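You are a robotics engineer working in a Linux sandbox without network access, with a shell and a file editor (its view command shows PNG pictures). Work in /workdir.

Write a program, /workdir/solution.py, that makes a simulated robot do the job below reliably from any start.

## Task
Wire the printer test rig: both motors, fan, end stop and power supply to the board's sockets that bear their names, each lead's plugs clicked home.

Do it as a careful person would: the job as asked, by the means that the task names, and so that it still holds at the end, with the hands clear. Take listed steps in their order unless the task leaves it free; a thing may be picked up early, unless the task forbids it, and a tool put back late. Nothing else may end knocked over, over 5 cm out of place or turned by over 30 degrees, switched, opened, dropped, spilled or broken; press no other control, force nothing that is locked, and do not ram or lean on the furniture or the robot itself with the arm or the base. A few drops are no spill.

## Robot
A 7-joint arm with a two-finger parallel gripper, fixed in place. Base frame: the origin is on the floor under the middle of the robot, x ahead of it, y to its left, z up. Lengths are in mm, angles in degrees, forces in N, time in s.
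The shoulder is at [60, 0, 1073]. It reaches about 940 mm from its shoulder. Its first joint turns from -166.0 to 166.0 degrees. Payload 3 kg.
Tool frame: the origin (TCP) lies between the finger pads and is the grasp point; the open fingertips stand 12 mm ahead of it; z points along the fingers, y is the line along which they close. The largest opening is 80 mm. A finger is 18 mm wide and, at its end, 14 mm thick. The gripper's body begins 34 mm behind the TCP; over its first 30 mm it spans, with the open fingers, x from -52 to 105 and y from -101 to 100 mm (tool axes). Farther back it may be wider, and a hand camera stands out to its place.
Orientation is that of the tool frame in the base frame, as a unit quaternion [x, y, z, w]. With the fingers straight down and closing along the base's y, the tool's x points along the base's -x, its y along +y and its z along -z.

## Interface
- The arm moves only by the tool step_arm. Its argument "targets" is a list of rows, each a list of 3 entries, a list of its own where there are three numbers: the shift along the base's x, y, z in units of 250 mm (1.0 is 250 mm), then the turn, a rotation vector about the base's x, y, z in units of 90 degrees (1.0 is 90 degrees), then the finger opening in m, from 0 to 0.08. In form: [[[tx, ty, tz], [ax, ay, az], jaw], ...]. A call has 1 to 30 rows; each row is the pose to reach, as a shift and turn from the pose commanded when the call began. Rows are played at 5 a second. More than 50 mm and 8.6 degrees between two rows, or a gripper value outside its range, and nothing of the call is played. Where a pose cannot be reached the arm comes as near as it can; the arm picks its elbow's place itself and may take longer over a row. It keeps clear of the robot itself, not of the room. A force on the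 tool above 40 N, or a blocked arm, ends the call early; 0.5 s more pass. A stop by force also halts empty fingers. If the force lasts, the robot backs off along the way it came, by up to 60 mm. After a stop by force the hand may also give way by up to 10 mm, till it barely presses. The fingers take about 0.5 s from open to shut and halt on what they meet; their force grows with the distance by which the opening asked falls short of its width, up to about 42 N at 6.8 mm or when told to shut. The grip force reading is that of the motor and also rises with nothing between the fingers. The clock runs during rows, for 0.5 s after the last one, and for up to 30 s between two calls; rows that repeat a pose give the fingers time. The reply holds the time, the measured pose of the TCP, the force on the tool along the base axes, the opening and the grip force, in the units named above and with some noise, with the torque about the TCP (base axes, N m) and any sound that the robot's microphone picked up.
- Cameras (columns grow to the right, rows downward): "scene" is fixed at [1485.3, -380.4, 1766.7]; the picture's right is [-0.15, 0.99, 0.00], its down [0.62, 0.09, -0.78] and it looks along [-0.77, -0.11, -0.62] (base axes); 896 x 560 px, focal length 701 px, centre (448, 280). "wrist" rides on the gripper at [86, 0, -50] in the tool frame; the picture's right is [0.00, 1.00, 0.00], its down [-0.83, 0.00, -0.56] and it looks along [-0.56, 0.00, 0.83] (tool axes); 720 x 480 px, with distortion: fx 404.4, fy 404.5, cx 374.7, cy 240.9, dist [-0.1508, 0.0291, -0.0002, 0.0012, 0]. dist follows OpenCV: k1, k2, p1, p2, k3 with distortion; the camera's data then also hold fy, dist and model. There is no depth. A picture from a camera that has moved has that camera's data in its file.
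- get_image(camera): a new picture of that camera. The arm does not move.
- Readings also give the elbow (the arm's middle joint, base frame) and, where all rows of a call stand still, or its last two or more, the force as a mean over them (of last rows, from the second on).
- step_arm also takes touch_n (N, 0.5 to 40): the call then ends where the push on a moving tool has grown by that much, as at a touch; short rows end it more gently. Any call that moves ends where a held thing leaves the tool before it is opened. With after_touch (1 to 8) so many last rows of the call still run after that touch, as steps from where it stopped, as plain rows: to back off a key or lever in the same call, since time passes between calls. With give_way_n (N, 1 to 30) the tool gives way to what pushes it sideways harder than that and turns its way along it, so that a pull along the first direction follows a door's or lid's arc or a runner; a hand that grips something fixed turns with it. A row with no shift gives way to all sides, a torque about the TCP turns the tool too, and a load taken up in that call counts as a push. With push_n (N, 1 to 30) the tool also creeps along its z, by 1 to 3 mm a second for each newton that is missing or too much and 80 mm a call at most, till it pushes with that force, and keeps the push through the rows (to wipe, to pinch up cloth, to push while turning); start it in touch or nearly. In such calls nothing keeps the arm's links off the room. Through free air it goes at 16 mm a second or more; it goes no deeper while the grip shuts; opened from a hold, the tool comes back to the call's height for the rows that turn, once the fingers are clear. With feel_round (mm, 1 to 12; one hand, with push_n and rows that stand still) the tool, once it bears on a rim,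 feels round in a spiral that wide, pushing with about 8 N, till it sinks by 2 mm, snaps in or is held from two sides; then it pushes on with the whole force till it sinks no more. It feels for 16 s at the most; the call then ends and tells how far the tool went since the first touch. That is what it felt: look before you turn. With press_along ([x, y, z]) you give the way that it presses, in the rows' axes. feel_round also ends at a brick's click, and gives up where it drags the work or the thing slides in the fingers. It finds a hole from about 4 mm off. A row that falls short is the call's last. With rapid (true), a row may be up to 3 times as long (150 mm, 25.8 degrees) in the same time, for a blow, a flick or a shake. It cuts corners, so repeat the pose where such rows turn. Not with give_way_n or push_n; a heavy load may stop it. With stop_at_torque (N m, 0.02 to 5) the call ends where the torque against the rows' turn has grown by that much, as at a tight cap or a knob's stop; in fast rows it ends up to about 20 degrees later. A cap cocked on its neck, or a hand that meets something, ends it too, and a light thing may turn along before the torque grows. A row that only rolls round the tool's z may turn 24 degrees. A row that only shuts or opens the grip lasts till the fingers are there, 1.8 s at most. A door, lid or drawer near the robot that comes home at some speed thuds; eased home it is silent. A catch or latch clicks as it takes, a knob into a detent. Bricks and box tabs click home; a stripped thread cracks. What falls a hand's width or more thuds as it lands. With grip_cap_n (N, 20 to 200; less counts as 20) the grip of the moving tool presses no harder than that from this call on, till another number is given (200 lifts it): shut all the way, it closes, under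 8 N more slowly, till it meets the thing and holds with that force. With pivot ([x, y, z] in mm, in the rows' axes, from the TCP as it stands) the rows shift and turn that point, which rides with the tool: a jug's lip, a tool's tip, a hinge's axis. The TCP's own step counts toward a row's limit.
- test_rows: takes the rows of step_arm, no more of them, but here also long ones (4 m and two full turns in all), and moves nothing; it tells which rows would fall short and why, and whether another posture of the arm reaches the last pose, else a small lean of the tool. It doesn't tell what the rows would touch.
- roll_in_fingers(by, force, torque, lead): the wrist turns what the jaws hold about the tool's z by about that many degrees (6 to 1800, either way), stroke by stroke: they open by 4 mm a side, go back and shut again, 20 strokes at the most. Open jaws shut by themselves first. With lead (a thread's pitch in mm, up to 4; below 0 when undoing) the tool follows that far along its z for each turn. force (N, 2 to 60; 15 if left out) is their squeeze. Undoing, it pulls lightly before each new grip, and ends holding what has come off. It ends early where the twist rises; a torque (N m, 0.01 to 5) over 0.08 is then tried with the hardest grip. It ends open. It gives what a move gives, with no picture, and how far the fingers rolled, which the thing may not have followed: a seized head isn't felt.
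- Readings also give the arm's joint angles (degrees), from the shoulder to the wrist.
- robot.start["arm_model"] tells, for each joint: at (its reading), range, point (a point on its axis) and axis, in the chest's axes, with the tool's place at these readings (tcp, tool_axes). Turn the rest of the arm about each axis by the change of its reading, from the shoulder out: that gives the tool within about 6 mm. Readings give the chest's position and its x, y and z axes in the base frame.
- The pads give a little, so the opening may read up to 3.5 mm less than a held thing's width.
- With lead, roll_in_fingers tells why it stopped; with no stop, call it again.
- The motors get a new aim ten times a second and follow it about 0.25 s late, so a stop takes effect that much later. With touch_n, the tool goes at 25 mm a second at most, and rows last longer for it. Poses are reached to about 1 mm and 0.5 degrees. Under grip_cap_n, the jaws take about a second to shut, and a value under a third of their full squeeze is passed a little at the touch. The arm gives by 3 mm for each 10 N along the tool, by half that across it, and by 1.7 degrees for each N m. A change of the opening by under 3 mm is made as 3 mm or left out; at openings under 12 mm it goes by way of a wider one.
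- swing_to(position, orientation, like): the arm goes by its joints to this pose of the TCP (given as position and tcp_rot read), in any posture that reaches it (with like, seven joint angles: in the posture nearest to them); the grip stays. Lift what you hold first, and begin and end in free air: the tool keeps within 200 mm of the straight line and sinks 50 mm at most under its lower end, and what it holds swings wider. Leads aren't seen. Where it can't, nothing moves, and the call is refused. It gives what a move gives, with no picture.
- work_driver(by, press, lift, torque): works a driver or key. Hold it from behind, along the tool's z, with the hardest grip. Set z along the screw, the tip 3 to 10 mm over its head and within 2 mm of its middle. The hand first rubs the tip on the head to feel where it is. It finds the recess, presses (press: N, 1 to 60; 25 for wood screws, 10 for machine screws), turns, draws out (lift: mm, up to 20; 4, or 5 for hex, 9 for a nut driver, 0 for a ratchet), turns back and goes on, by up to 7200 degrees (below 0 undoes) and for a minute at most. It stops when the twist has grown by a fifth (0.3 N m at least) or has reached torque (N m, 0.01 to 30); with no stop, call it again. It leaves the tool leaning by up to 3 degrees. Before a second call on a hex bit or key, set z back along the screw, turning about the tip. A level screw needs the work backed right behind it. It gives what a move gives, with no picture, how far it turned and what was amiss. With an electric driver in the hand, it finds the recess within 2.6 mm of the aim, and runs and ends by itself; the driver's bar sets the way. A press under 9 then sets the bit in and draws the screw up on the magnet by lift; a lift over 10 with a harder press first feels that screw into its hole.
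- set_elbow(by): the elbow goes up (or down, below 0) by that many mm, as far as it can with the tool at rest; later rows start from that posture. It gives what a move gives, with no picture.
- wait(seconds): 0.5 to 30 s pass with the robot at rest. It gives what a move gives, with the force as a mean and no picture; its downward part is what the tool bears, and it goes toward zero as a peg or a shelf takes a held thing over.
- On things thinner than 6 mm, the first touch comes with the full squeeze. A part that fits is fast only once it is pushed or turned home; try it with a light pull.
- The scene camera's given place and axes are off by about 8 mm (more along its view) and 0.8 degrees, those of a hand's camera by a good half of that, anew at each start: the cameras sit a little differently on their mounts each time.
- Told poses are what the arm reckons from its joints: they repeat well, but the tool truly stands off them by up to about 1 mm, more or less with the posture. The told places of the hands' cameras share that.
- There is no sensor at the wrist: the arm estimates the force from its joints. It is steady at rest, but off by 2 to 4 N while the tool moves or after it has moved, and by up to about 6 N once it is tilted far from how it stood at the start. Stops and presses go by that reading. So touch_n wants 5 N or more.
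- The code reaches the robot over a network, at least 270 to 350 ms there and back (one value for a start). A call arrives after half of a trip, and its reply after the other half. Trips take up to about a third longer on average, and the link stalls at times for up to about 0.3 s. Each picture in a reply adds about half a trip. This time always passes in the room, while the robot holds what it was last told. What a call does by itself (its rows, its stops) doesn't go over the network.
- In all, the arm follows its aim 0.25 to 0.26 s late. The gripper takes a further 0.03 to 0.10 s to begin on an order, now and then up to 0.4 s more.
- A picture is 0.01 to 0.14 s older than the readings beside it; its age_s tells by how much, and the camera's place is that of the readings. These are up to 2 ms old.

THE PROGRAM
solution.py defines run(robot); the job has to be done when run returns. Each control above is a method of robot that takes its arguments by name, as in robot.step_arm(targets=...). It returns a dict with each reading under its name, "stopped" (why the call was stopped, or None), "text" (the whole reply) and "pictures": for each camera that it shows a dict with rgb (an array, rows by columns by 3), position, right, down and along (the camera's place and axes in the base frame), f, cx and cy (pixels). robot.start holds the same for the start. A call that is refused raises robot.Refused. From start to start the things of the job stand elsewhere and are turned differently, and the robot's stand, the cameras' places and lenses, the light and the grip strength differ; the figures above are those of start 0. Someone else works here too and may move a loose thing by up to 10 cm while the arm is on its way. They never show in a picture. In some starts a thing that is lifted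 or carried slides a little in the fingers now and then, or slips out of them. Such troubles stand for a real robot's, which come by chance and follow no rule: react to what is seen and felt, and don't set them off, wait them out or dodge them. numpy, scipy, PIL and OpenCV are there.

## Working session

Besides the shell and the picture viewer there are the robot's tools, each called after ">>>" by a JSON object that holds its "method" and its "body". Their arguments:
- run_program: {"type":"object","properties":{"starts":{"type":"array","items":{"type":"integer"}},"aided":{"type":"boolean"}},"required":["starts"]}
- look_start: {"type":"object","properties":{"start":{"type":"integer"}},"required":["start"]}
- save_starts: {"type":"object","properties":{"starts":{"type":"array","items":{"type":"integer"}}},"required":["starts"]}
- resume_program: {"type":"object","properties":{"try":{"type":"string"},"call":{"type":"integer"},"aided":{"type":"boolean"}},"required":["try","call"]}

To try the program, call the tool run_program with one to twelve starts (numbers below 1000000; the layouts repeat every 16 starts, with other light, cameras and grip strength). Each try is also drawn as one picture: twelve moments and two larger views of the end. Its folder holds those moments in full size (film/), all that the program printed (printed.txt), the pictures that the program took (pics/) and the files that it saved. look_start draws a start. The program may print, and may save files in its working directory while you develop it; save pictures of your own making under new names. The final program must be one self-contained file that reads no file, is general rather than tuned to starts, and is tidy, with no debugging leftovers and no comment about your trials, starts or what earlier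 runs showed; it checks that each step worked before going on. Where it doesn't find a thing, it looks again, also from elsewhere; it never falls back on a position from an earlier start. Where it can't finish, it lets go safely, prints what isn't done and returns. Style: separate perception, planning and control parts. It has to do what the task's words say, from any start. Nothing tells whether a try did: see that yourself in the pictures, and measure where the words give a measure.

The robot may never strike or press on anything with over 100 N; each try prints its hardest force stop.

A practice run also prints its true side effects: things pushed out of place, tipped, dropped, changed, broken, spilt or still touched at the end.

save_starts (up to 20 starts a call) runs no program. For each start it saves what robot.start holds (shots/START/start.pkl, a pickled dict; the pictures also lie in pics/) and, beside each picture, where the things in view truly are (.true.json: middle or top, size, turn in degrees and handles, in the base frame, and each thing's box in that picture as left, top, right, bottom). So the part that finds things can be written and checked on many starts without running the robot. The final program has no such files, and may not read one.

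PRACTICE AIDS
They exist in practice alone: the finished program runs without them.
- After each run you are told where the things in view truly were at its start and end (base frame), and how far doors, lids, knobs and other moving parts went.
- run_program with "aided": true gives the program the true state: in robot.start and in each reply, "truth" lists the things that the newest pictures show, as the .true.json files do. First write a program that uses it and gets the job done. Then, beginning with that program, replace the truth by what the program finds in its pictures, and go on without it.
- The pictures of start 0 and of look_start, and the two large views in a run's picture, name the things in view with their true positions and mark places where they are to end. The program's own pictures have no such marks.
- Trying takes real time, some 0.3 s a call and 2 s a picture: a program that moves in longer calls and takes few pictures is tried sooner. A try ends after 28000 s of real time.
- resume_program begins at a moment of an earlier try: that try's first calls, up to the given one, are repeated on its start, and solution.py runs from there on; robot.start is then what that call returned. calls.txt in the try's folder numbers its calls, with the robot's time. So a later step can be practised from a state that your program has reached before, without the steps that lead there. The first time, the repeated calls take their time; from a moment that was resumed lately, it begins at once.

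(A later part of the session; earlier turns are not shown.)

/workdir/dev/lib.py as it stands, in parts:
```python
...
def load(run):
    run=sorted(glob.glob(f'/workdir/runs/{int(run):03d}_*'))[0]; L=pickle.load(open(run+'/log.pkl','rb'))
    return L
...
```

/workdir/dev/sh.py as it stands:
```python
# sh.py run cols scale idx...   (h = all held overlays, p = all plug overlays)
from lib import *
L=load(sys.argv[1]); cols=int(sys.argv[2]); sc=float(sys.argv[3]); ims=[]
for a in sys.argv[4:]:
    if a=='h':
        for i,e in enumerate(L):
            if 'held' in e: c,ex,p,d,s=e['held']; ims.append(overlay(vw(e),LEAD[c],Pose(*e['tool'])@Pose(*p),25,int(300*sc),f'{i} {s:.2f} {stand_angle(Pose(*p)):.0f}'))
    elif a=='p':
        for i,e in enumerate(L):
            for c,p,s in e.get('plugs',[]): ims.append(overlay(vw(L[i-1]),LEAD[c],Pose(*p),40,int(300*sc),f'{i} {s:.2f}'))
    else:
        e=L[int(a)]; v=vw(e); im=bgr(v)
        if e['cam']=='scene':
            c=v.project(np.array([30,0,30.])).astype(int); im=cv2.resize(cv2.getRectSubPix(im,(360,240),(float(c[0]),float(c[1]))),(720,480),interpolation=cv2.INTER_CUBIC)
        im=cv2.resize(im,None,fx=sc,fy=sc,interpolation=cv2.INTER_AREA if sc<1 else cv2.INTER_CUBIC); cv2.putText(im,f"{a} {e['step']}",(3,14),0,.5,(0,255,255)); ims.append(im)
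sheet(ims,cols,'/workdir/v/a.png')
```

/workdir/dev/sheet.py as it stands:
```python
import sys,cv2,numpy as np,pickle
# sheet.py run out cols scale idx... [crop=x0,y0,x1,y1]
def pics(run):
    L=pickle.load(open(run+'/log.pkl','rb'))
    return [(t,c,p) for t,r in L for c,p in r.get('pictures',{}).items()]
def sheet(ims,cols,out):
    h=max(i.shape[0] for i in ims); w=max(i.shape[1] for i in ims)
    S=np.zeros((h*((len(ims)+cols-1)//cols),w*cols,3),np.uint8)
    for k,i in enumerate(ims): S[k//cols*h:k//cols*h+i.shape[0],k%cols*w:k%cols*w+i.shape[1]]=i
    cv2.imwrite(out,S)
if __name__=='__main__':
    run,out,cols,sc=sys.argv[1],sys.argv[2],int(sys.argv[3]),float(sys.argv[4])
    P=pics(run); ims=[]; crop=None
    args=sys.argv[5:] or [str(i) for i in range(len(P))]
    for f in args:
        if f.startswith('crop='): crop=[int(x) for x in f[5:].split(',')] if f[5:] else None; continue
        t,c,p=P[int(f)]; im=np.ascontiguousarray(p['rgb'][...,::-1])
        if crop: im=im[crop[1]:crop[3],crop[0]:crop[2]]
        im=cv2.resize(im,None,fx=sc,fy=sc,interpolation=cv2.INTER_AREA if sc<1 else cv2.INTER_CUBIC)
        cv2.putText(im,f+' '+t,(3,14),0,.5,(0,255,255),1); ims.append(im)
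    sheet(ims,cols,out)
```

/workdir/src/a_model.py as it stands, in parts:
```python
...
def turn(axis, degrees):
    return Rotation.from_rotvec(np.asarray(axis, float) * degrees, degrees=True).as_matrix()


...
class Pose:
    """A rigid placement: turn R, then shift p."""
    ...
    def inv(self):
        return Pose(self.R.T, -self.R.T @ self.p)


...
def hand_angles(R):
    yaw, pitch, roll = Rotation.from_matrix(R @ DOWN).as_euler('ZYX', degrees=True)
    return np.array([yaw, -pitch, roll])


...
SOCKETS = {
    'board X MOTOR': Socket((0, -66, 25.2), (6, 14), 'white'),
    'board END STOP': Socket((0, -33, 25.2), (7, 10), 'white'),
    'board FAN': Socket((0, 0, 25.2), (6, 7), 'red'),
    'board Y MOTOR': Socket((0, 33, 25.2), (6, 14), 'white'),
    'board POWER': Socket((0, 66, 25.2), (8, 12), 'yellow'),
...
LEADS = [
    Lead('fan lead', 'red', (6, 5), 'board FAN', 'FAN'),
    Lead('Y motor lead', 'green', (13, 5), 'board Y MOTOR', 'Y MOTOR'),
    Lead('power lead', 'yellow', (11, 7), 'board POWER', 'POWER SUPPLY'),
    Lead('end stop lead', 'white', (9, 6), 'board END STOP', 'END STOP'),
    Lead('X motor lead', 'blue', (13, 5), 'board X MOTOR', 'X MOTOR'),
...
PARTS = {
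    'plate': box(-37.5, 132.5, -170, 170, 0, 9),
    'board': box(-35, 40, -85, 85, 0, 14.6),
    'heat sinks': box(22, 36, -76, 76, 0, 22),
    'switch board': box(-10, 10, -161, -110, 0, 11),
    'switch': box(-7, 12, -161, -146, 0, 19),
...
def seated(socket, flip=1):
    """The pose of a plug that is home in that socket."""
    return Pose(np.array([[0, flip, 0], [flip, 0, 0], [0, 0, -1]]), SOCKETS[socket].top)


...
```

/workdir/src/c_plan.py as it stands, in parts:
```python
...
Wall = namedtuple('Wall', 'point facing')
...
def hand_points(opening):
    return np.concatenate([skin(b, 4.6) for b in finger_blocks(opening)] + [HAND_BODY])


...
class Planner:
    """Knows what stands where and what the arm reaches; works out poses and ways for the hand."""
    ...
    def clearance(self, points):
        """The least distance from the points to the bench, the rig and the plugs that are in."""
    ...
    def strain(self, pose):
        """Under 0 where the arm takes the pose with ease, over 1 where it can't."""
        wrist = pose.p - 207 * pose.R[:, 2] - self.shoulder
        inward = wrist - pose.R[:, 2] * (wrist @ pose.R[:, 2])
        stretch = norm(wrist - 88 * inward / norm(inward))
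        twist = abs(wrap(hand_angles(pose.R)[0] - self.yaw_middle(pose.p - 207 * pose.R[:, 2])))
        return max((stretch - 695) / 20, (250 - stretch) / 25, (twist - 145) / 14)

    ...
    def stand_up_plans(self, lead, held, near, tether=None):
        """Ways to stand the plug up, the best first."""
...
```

View /workdir/runs/012_start4/film.png

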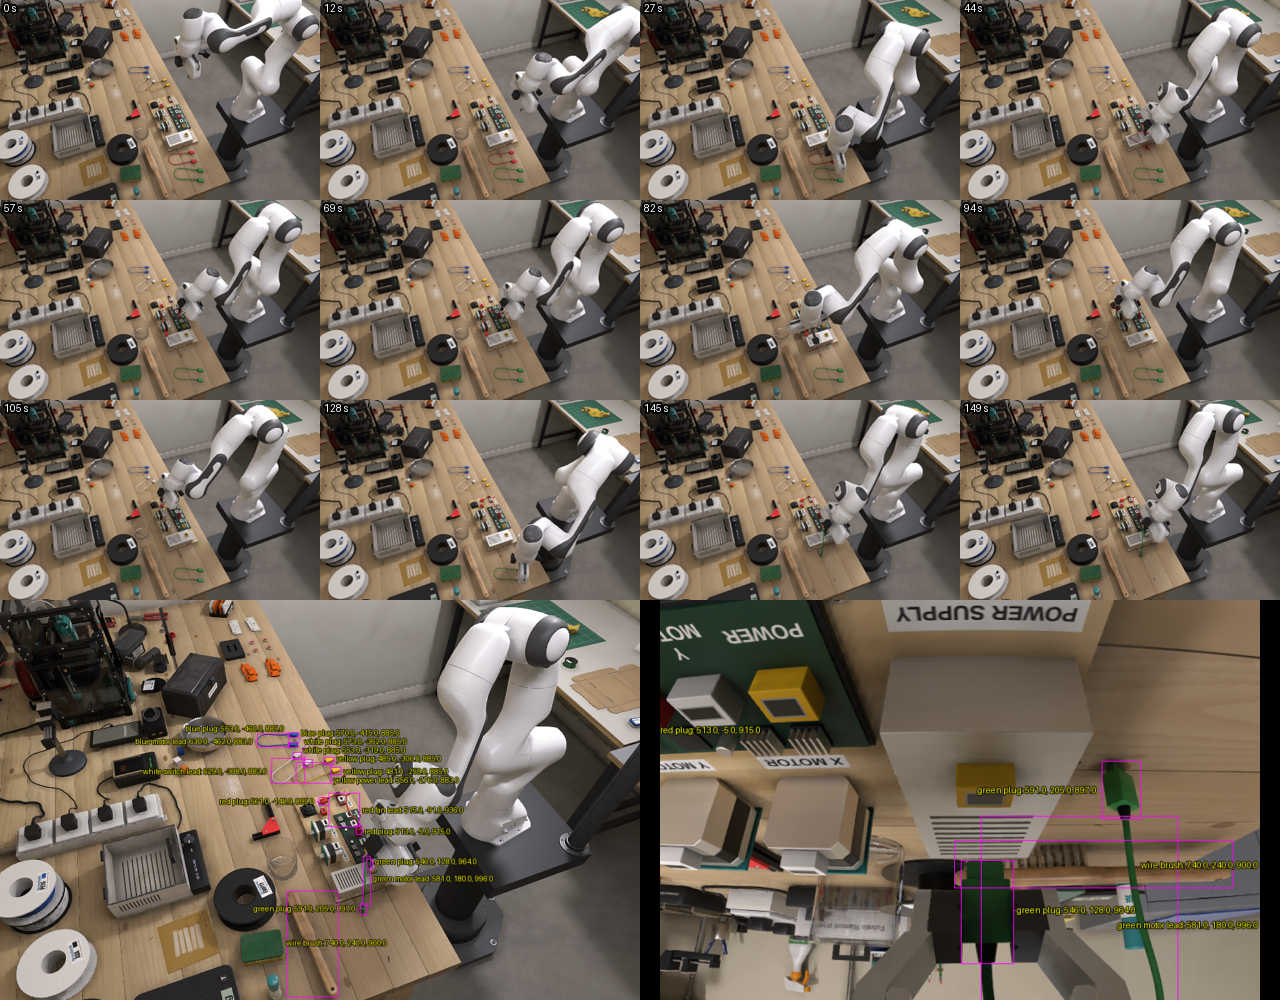

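```bash
cd /workdir && ls; ls runs; cat runs/012*/calls.txt | head -90; python3 dev/sh.py 12 3 0.6 3 5 6 12 13 14 15 17 18 19 25; cat shots/4/pics/*wrist*.true.json 2>/dev/null | head -c 3000; ls shots/4 shots/4/pics
```

```text
dev
pics
runs
shots
solution.py
src
start0
v
002_start4
003_start4
004_start7
005_start4
006_start4
007_start4
008_start4
009_start4
010_start4
011_start4
012_start4
1 2.7 s step_arm
2 3.1 s get_image
3 5.9 s step_arm
4 6.3 s get_image
5 9.1 s step_arm
6 9.4 s get_image
7 12.1 s step_arm
8 12.5 s get_image
9 14.4 s step_arm
10 14.7 s get_image
11 18.3 s step_arm
12 18.7 s get_image
13 20.4 s step_arm
14 20.8 s get_image
15 22.2 s step_arm
16 22.5 s get_image
17 26.9 s step_arm
18 27.2 s get_image
19 29.0 s step_arm
20 30.6 s step_arm
21 32.6 s step_arm
22 33.9 s step_arm
23 34.2 s get_image
24 38.2 s step_arm
25 39.9 s step_arm
26 43.6 s step_arm
27 45.1 s step_arm
28 45.5 s get_image
29 47.8 s step_arm
30 51.4 s step_arm
31 53.3 s step_arm
32 56.9 s step_arm
33 58.0 s step_arm
34 58.4 s get_image
35 60.8 s step_arm
36 62.9 s step_arm
37 65.0 s step_arm
38 66.0 s step_arm
39 67.5 s step_arm
40 69.0 s step_arm
41 70.4 s step_arm
42 72.3 s step_arm
43 72.6 s get_image
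44 74.1 s step_arm
45 74.5 s get_image
46 75.9 s step_arm
47 76.2 s get_image
48 81.5 s step_arm
49 81.9 s get_image
50 83.5 s step_arm
51 85.1 s step_arm
52 87.2 s step_arm
53 88.4 s step_arm
54 88.8 s get_image
55 94.0 s step_arm
56 95.7 s step_arm
57 99.4 s step_arm
58 100.8 s step_arm
59 101.1 s get_image
60 103.4 s step_arm
61 104.9 s step_arm
62 105.2 s get_image
63 108.0 s step_arm
64 110.0 s step_arm
65 112.0 s step_arm
66 113.1 s step_arm
67 114.6 s step_arm
68 116.1 s step_arm
69 117.8 s step_arm
70 120.6 s step_arm
71 121.0 s get_image
72 122.4 s step_arm
73 122.7 s get_image
74 124.1 s step_arm
75 124.5 s get_image
76 128.2 s step_arm
77 128.6 s get_image
78 130.4 s step_arm
79 132.0 s step_arm
80 133.8 s step_arm
81 135.1 s step_arm
82 135.4 s get_image
83 139.5 s step_arm
84 141.1 s step_arm
85 145.0 s step_arm
86 146.4 s step_arm
87 146.7 s get_image
88 148.3 s get_image
{"time_s": 0.0, "things": [{"name": "green motor lead", "centre": [614.0, 295.0, 883.0], "corners": [[660.0, 295.0, 882.0], [572.0, 343.0, 886.0], [551.0, 300.0, 885.0], [644.0, 262.0, 882.0]], "top_z": 886.0, "box": [623, 154, 709, 238]}, {"name": "green plug", "centre": [559.0, 349.0, 885.0], "size": [16.0, 11.0, 33.0], "yaw": -117.0, "tilt": 90, "foot_top_z": [880.0, 891.0], "box": [703, 149, 732, 178]}, {"name": "green plug", "centre": [538.0, 307.0, 885.0], "size": [16.0, 11.0, 33.0], "yaw": -117.0, "tilt": 90, "foot_top_z": [880.0, 891.0], "box": [679, 128, 708, 160]}, {"name": "red fan lead", "centre": [613.0, 216.0, 883.0], "corners": [[654.0, 225.0, 882.0], [561.0, 252.0, 885.0], [551.0, 205.0, 885.0], [647.0, 188.0, 882.0]], "top_z": 885.0, "box": [567, 153, 645, 237]}, {"name": "red plug", "centre": [547.0, 255.0, 885.0], "size": [16.0, 11.0, 33.0], "yaw": -103.0, "tilt": 90, "foot_top_z":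 [880.0, 891.0], "box": [637, 135, 664, 166]}, {"name": "red plug", "centre": [536.0, 208.0, 885.0], "size": [16.0, 11.0, 33.0], "yaw": -103.0, "tilt": 90, "foot_top_z": [880.0, 891.0], "box": [601, 123, 628, 156]}, {"name": "yellow power lead", "centre": [556.0, -276.0, 883.0], "corners": [[601.0, -285.0, 882.0], [596.0, -251.0, 882.0], [496.0, -257.0, 886.0], [500.0, -305.0, 886.0]], "top_z": 886.0, "box": [112, 102, 194, 201]}, {"name": "yellow plug", "centre": [481.0, -259.0, 885.0], "size": [16.0, 11.0, 33.0], "yaw": -85.0, "tilt": 90, "foot_top_z": [880.0, 891.0], "box": [139, 68, 168, 106]}, {"name": "yellow plug", "centre": [485.0, -306.0, 885.0], "size": [16.0, 11.0, 33.0], "yaw": -85.0, "tilt": 90, "foot_top_z": [880.0, 891.0], "box": [97, 76, 126, 113]}, {"name": "white switch lead", "centre": [629.0, -308.0, 883.0], "corners": [[674.0, -304.0, 882.0], [657.0, -272.0, 882.0], [566.0, -312.0, 885.0], [587.0, -355.0, 885.0]], "top_z": 885.0, "box": [100, 168, 187, 250]}, {"name": "white plug", "centre": [553.0, -319.0, 885.0], "size": [16.0, 11.0, 33.0], "yaw": -64.0, "tilt": 90, "foot_top_z": [880.0, 891.0], "box": [105, 142, 134, 172]}, {"name": "white plug", "centre": [573.0, -362.0, 885.0], "size": [16.0, 11.0, 33.0], "yaw": -64.0, "tilt": 90, "foot_top_z": [880.0, 891.0], "box": [78, 161, 105, 190]}, {"name": "blue motor lead", "centre": [630.0, -462.0, 883.0], "corners": [[673.0, -454.0, 882.0], [584.0, -420.0, 886.0], [567.0, -465.0, 886.0], [657.0, -495.0, 882.0]], "top_z": 886.0, "box": [14, 175, 65, 250]}, {"name": "blue plug", "centre": [570.0, -415.0, 885.0], "size": [16.0, 11.0, 33.0], "yaw": -110.0, "tilt": 90, "foot_top_z": [880.0, 891.0], "box": [42, 160, 62, 190]}, {"name": "blue plug", "centre": [553.0, -460.0, 885.0], "size": [16.0, 11.0, 33.0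], "yaw": -110.0, "tilt": 90, "foot_top_z": [880.0, 891.0], "box": [5, 148, 25, 178]}, {"name": "glass wash jar", "centre": [740.0, 20.0, 925.0], "size": [78.0, 78.0, 90.0], "yaw": -90.0, "tilt": 0, "foot_top_z": [880.0, 970.0], "box": [394, 264, 469, 364]}]}shots/4:
pics
start.pkl

shots/4/pics:
000_scene.json
000_scene.png
000_scene.true.json
000_wrist.json
000_wrist.png
000_wrist.true.json
```

View /workdir/v/a.png

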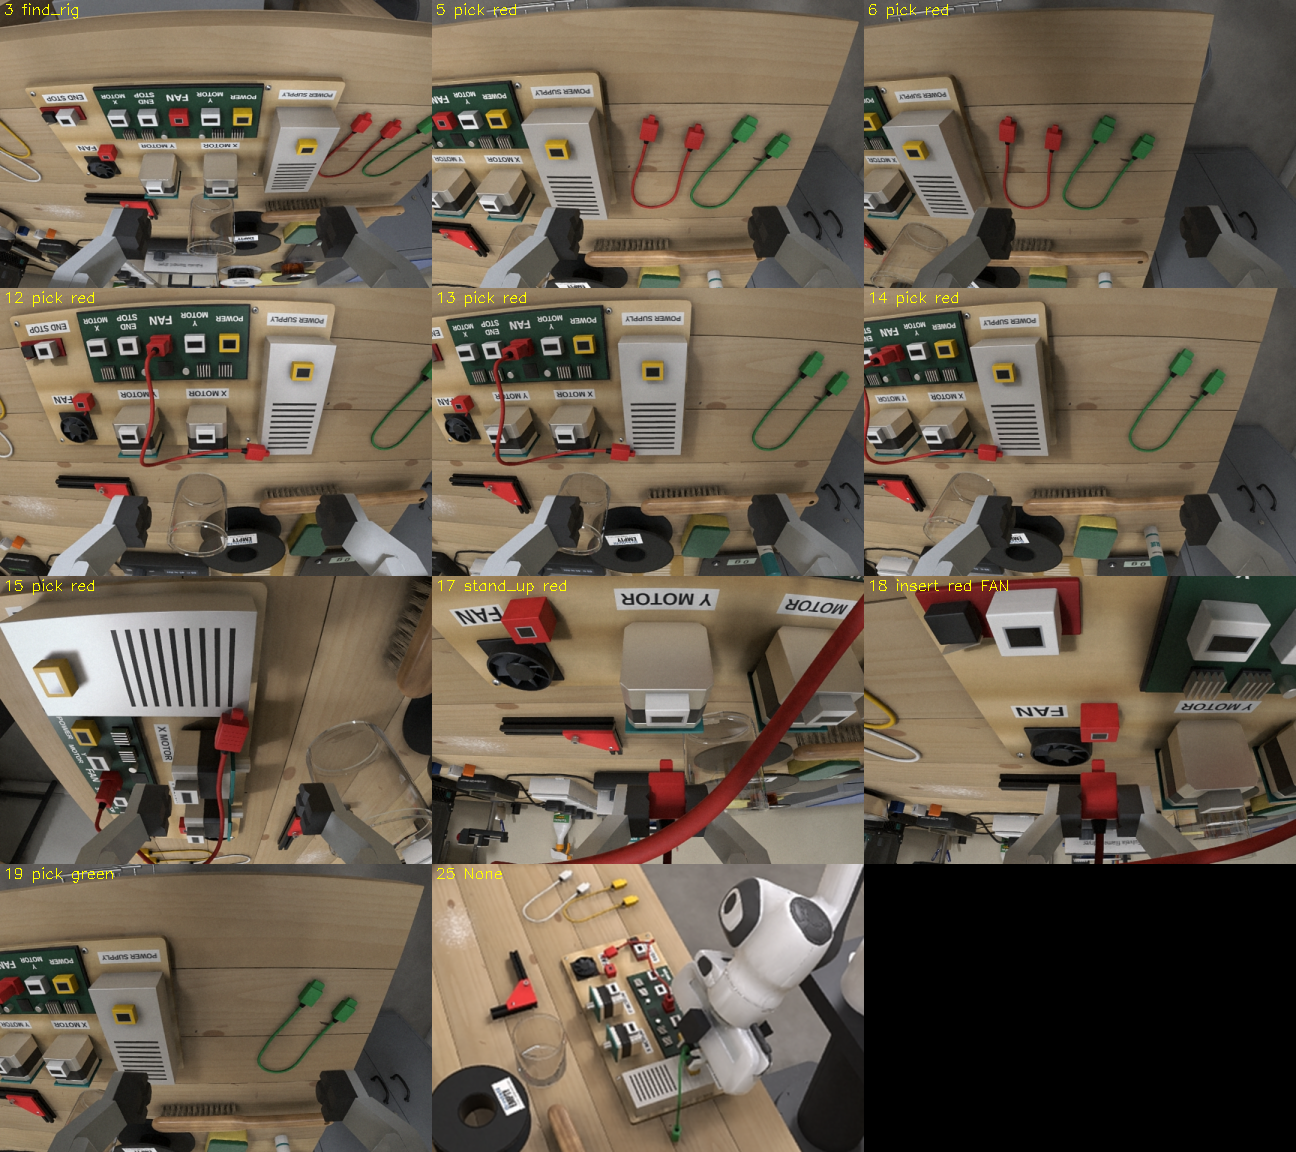

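```bash
cd /workdir && cat > dev/t5.py <<'E'
from lib import *
L=load(12); e=L[24]; held=Pose(*e['held'][2]); F=Pose(*e['frame'])
pl=Planner(F.inv([60,0,1073])); pl.plugged={'board FAN'}
for dy in (0,-1.3):
  pose=seated('board Y MOTOR',1)@(held+[0,dy,0]).inv
  pose2=seated('board Y MOTOR',-1)@(held+[0,dy,0]).inv
  for p in (pose,pose2): print(hand_angles(p.R),p.p,pl.strain(p),pl.clearance(p(hand_points(20))))
# which walls are free in which state
h0=Pose(np.array([[0,0,1],[1,0,0],[0,1,0.]]),[13,0,7])
def walls(self):
    for name, socket in SOCKETS.items():
        if name not in self.plugged:
            for facing, half in ((0, 8), (90, 9.5), (-90, 9.5)):
                yield Wall(socket.top + turn(Z, facing) @ X * half, facing)
    (x0, y0, _), (x1, y1, z) = PARTS['supply']
    for x in (x0 + 12, x0 + 55, x1 - 12): yield Wall(np.array([x, y1, z]), 90)
    yield Wall(np.array([x0 + 55, y0, z]), -90)
    for y in (y0 + 5, y1 - 10): yield Wall(np.array([x1, y, z]), 0)
Planner.walls=walls
order=['board FAN','FAN','board Y MOTOR','Y MOTOR','board POWER','POWER SUPPLY','board X MOTOR','X MOTOR','board END STOP']
for sx in (454,652):
  pl.shoulder=np.array([-sx,0,193.])
  for k in (0,1,3,5,6,7,8,9):
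    pl.plugged=set(order[:k]); r=pl.stand_up_plans(LEADS[1],h0,np.zeros(3))
    print(sx,k,[(tuple(w.point.round().astype(int).tolist()[:2]),w.facing,round(hand_angles(p[0].R)[1])) for c,w,p,s in r if w.facing==0], sum(w.facing!=0 for c,w,p,s in r))
E
cd dev && python3 t5.py
```

```text
[180.    30.97  -0.  ] [ 6.42 34.31 42.62] -0.9322598293411407 -1.4573266996805643
[ 0.   30.97 -0.  ] [-6.42 31.69 42.62] -0.6867709169766999 -0.3050879957538477
[180.    30.97  -0.  ] [ 6.42 33.01 42.62] -0.9228995105886456 -1.4573266996805643
[ 0.   30.97 -0.  ] [-6.42 32.99 42.62] -0.6906964460414383 0.994912004246153
454 0 [((91, -38), 0, 36), ((91, 42), 0, 36), ((7, -128), 0, 36), ((27, 133), 0, 36), ((8, 0), 0, 46), ((123, 107), 0, 31), ((8, -33), 0, 46), ((8, 33), 0, 46), ((8, -66), 0, 46), ((8, 66), 0, 46)] 7
454 1 [((91, -38), 0, 36), ((91, 42), 0, 36), ((7, -128), 0, 36), ((27, 133), 0, 36), ((123, 107), 0, 31), ((8, -66), 0, 46), ((8, 66), 0, 46)] 7
454 3 [((91, -38), 0, 36), ((91, 42), 0, 36), ((7, -128), 0, 36), ((27, 133), 0, 36), ((123, 107), 0, 31), ((8, -66), 0, 46)] 5
454 5 [((91, 42), 0, 36), ((7, -128), 0, 36), ((27, 133), 0, 36), ((123, 107), 0, 31), ((8, -66), 0, 46)] 3
454 6 [((91, 42), 0, 36), ((7, -128), 0, 36), ((123, 107), 0, 31), ((8, -66), 0, 46)] 1
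454 7 [((91, 42), 0, 36), ((7, -128), 0, 36), ((123, 107), 0, 31)] 1
454 8 [((7, -128), 0, 36)] 1
454 9 [((7, -128), 0, 36)] 1
652 0 [((91, -38), 0, 36), ((91, 42), 0, 36), ((7, -128), 0, 36), ((27, 133), 0, 36), ((8, 0), 0, 46), ((123, 107), 0, 31), ((8, -33), 0, 46), ((8, 33), 0, 46), ((8, -66), 0, 46), ((8, 66), 0, 46)] 8
652 1 [((91, -38), 0, 36), ((91, 42), 0, 36), ((7, -128), 0, 36), ((27, 133), 0, 36), ((123, 107), 0, 31), ((8, -66), 0, 46), ((8, 66), 0, 46)] 8
652 3 [((91, -38), 0, 36), ((91, 42), 0, 36), ((7, -128), 0, 36), ((27, 133), 0, 36), ((123, 107), 0, 31), ((8, -66), 0, 46)] 6
652 5 [((91, 42), 0, 36), ((7, -128), 0, 36), ((27, 133), 0, 36), ((123, 107), 0, 31), ((8, -66), 0, 46)] 4
652 6 [((91, 42), 0, 36), ((7, -128), 0, 36), ((123, 107), 0, 31), ((8, -66), 0, 46)] 1
652 7 [((91, 42), 0, 36), ((7, -128), 0, 36), ((123, 107), 0, 31)] 1
652 8 [((7, -128), 0, 36)] 1
652 9 [((7, -128), 0, 36)] 1
```

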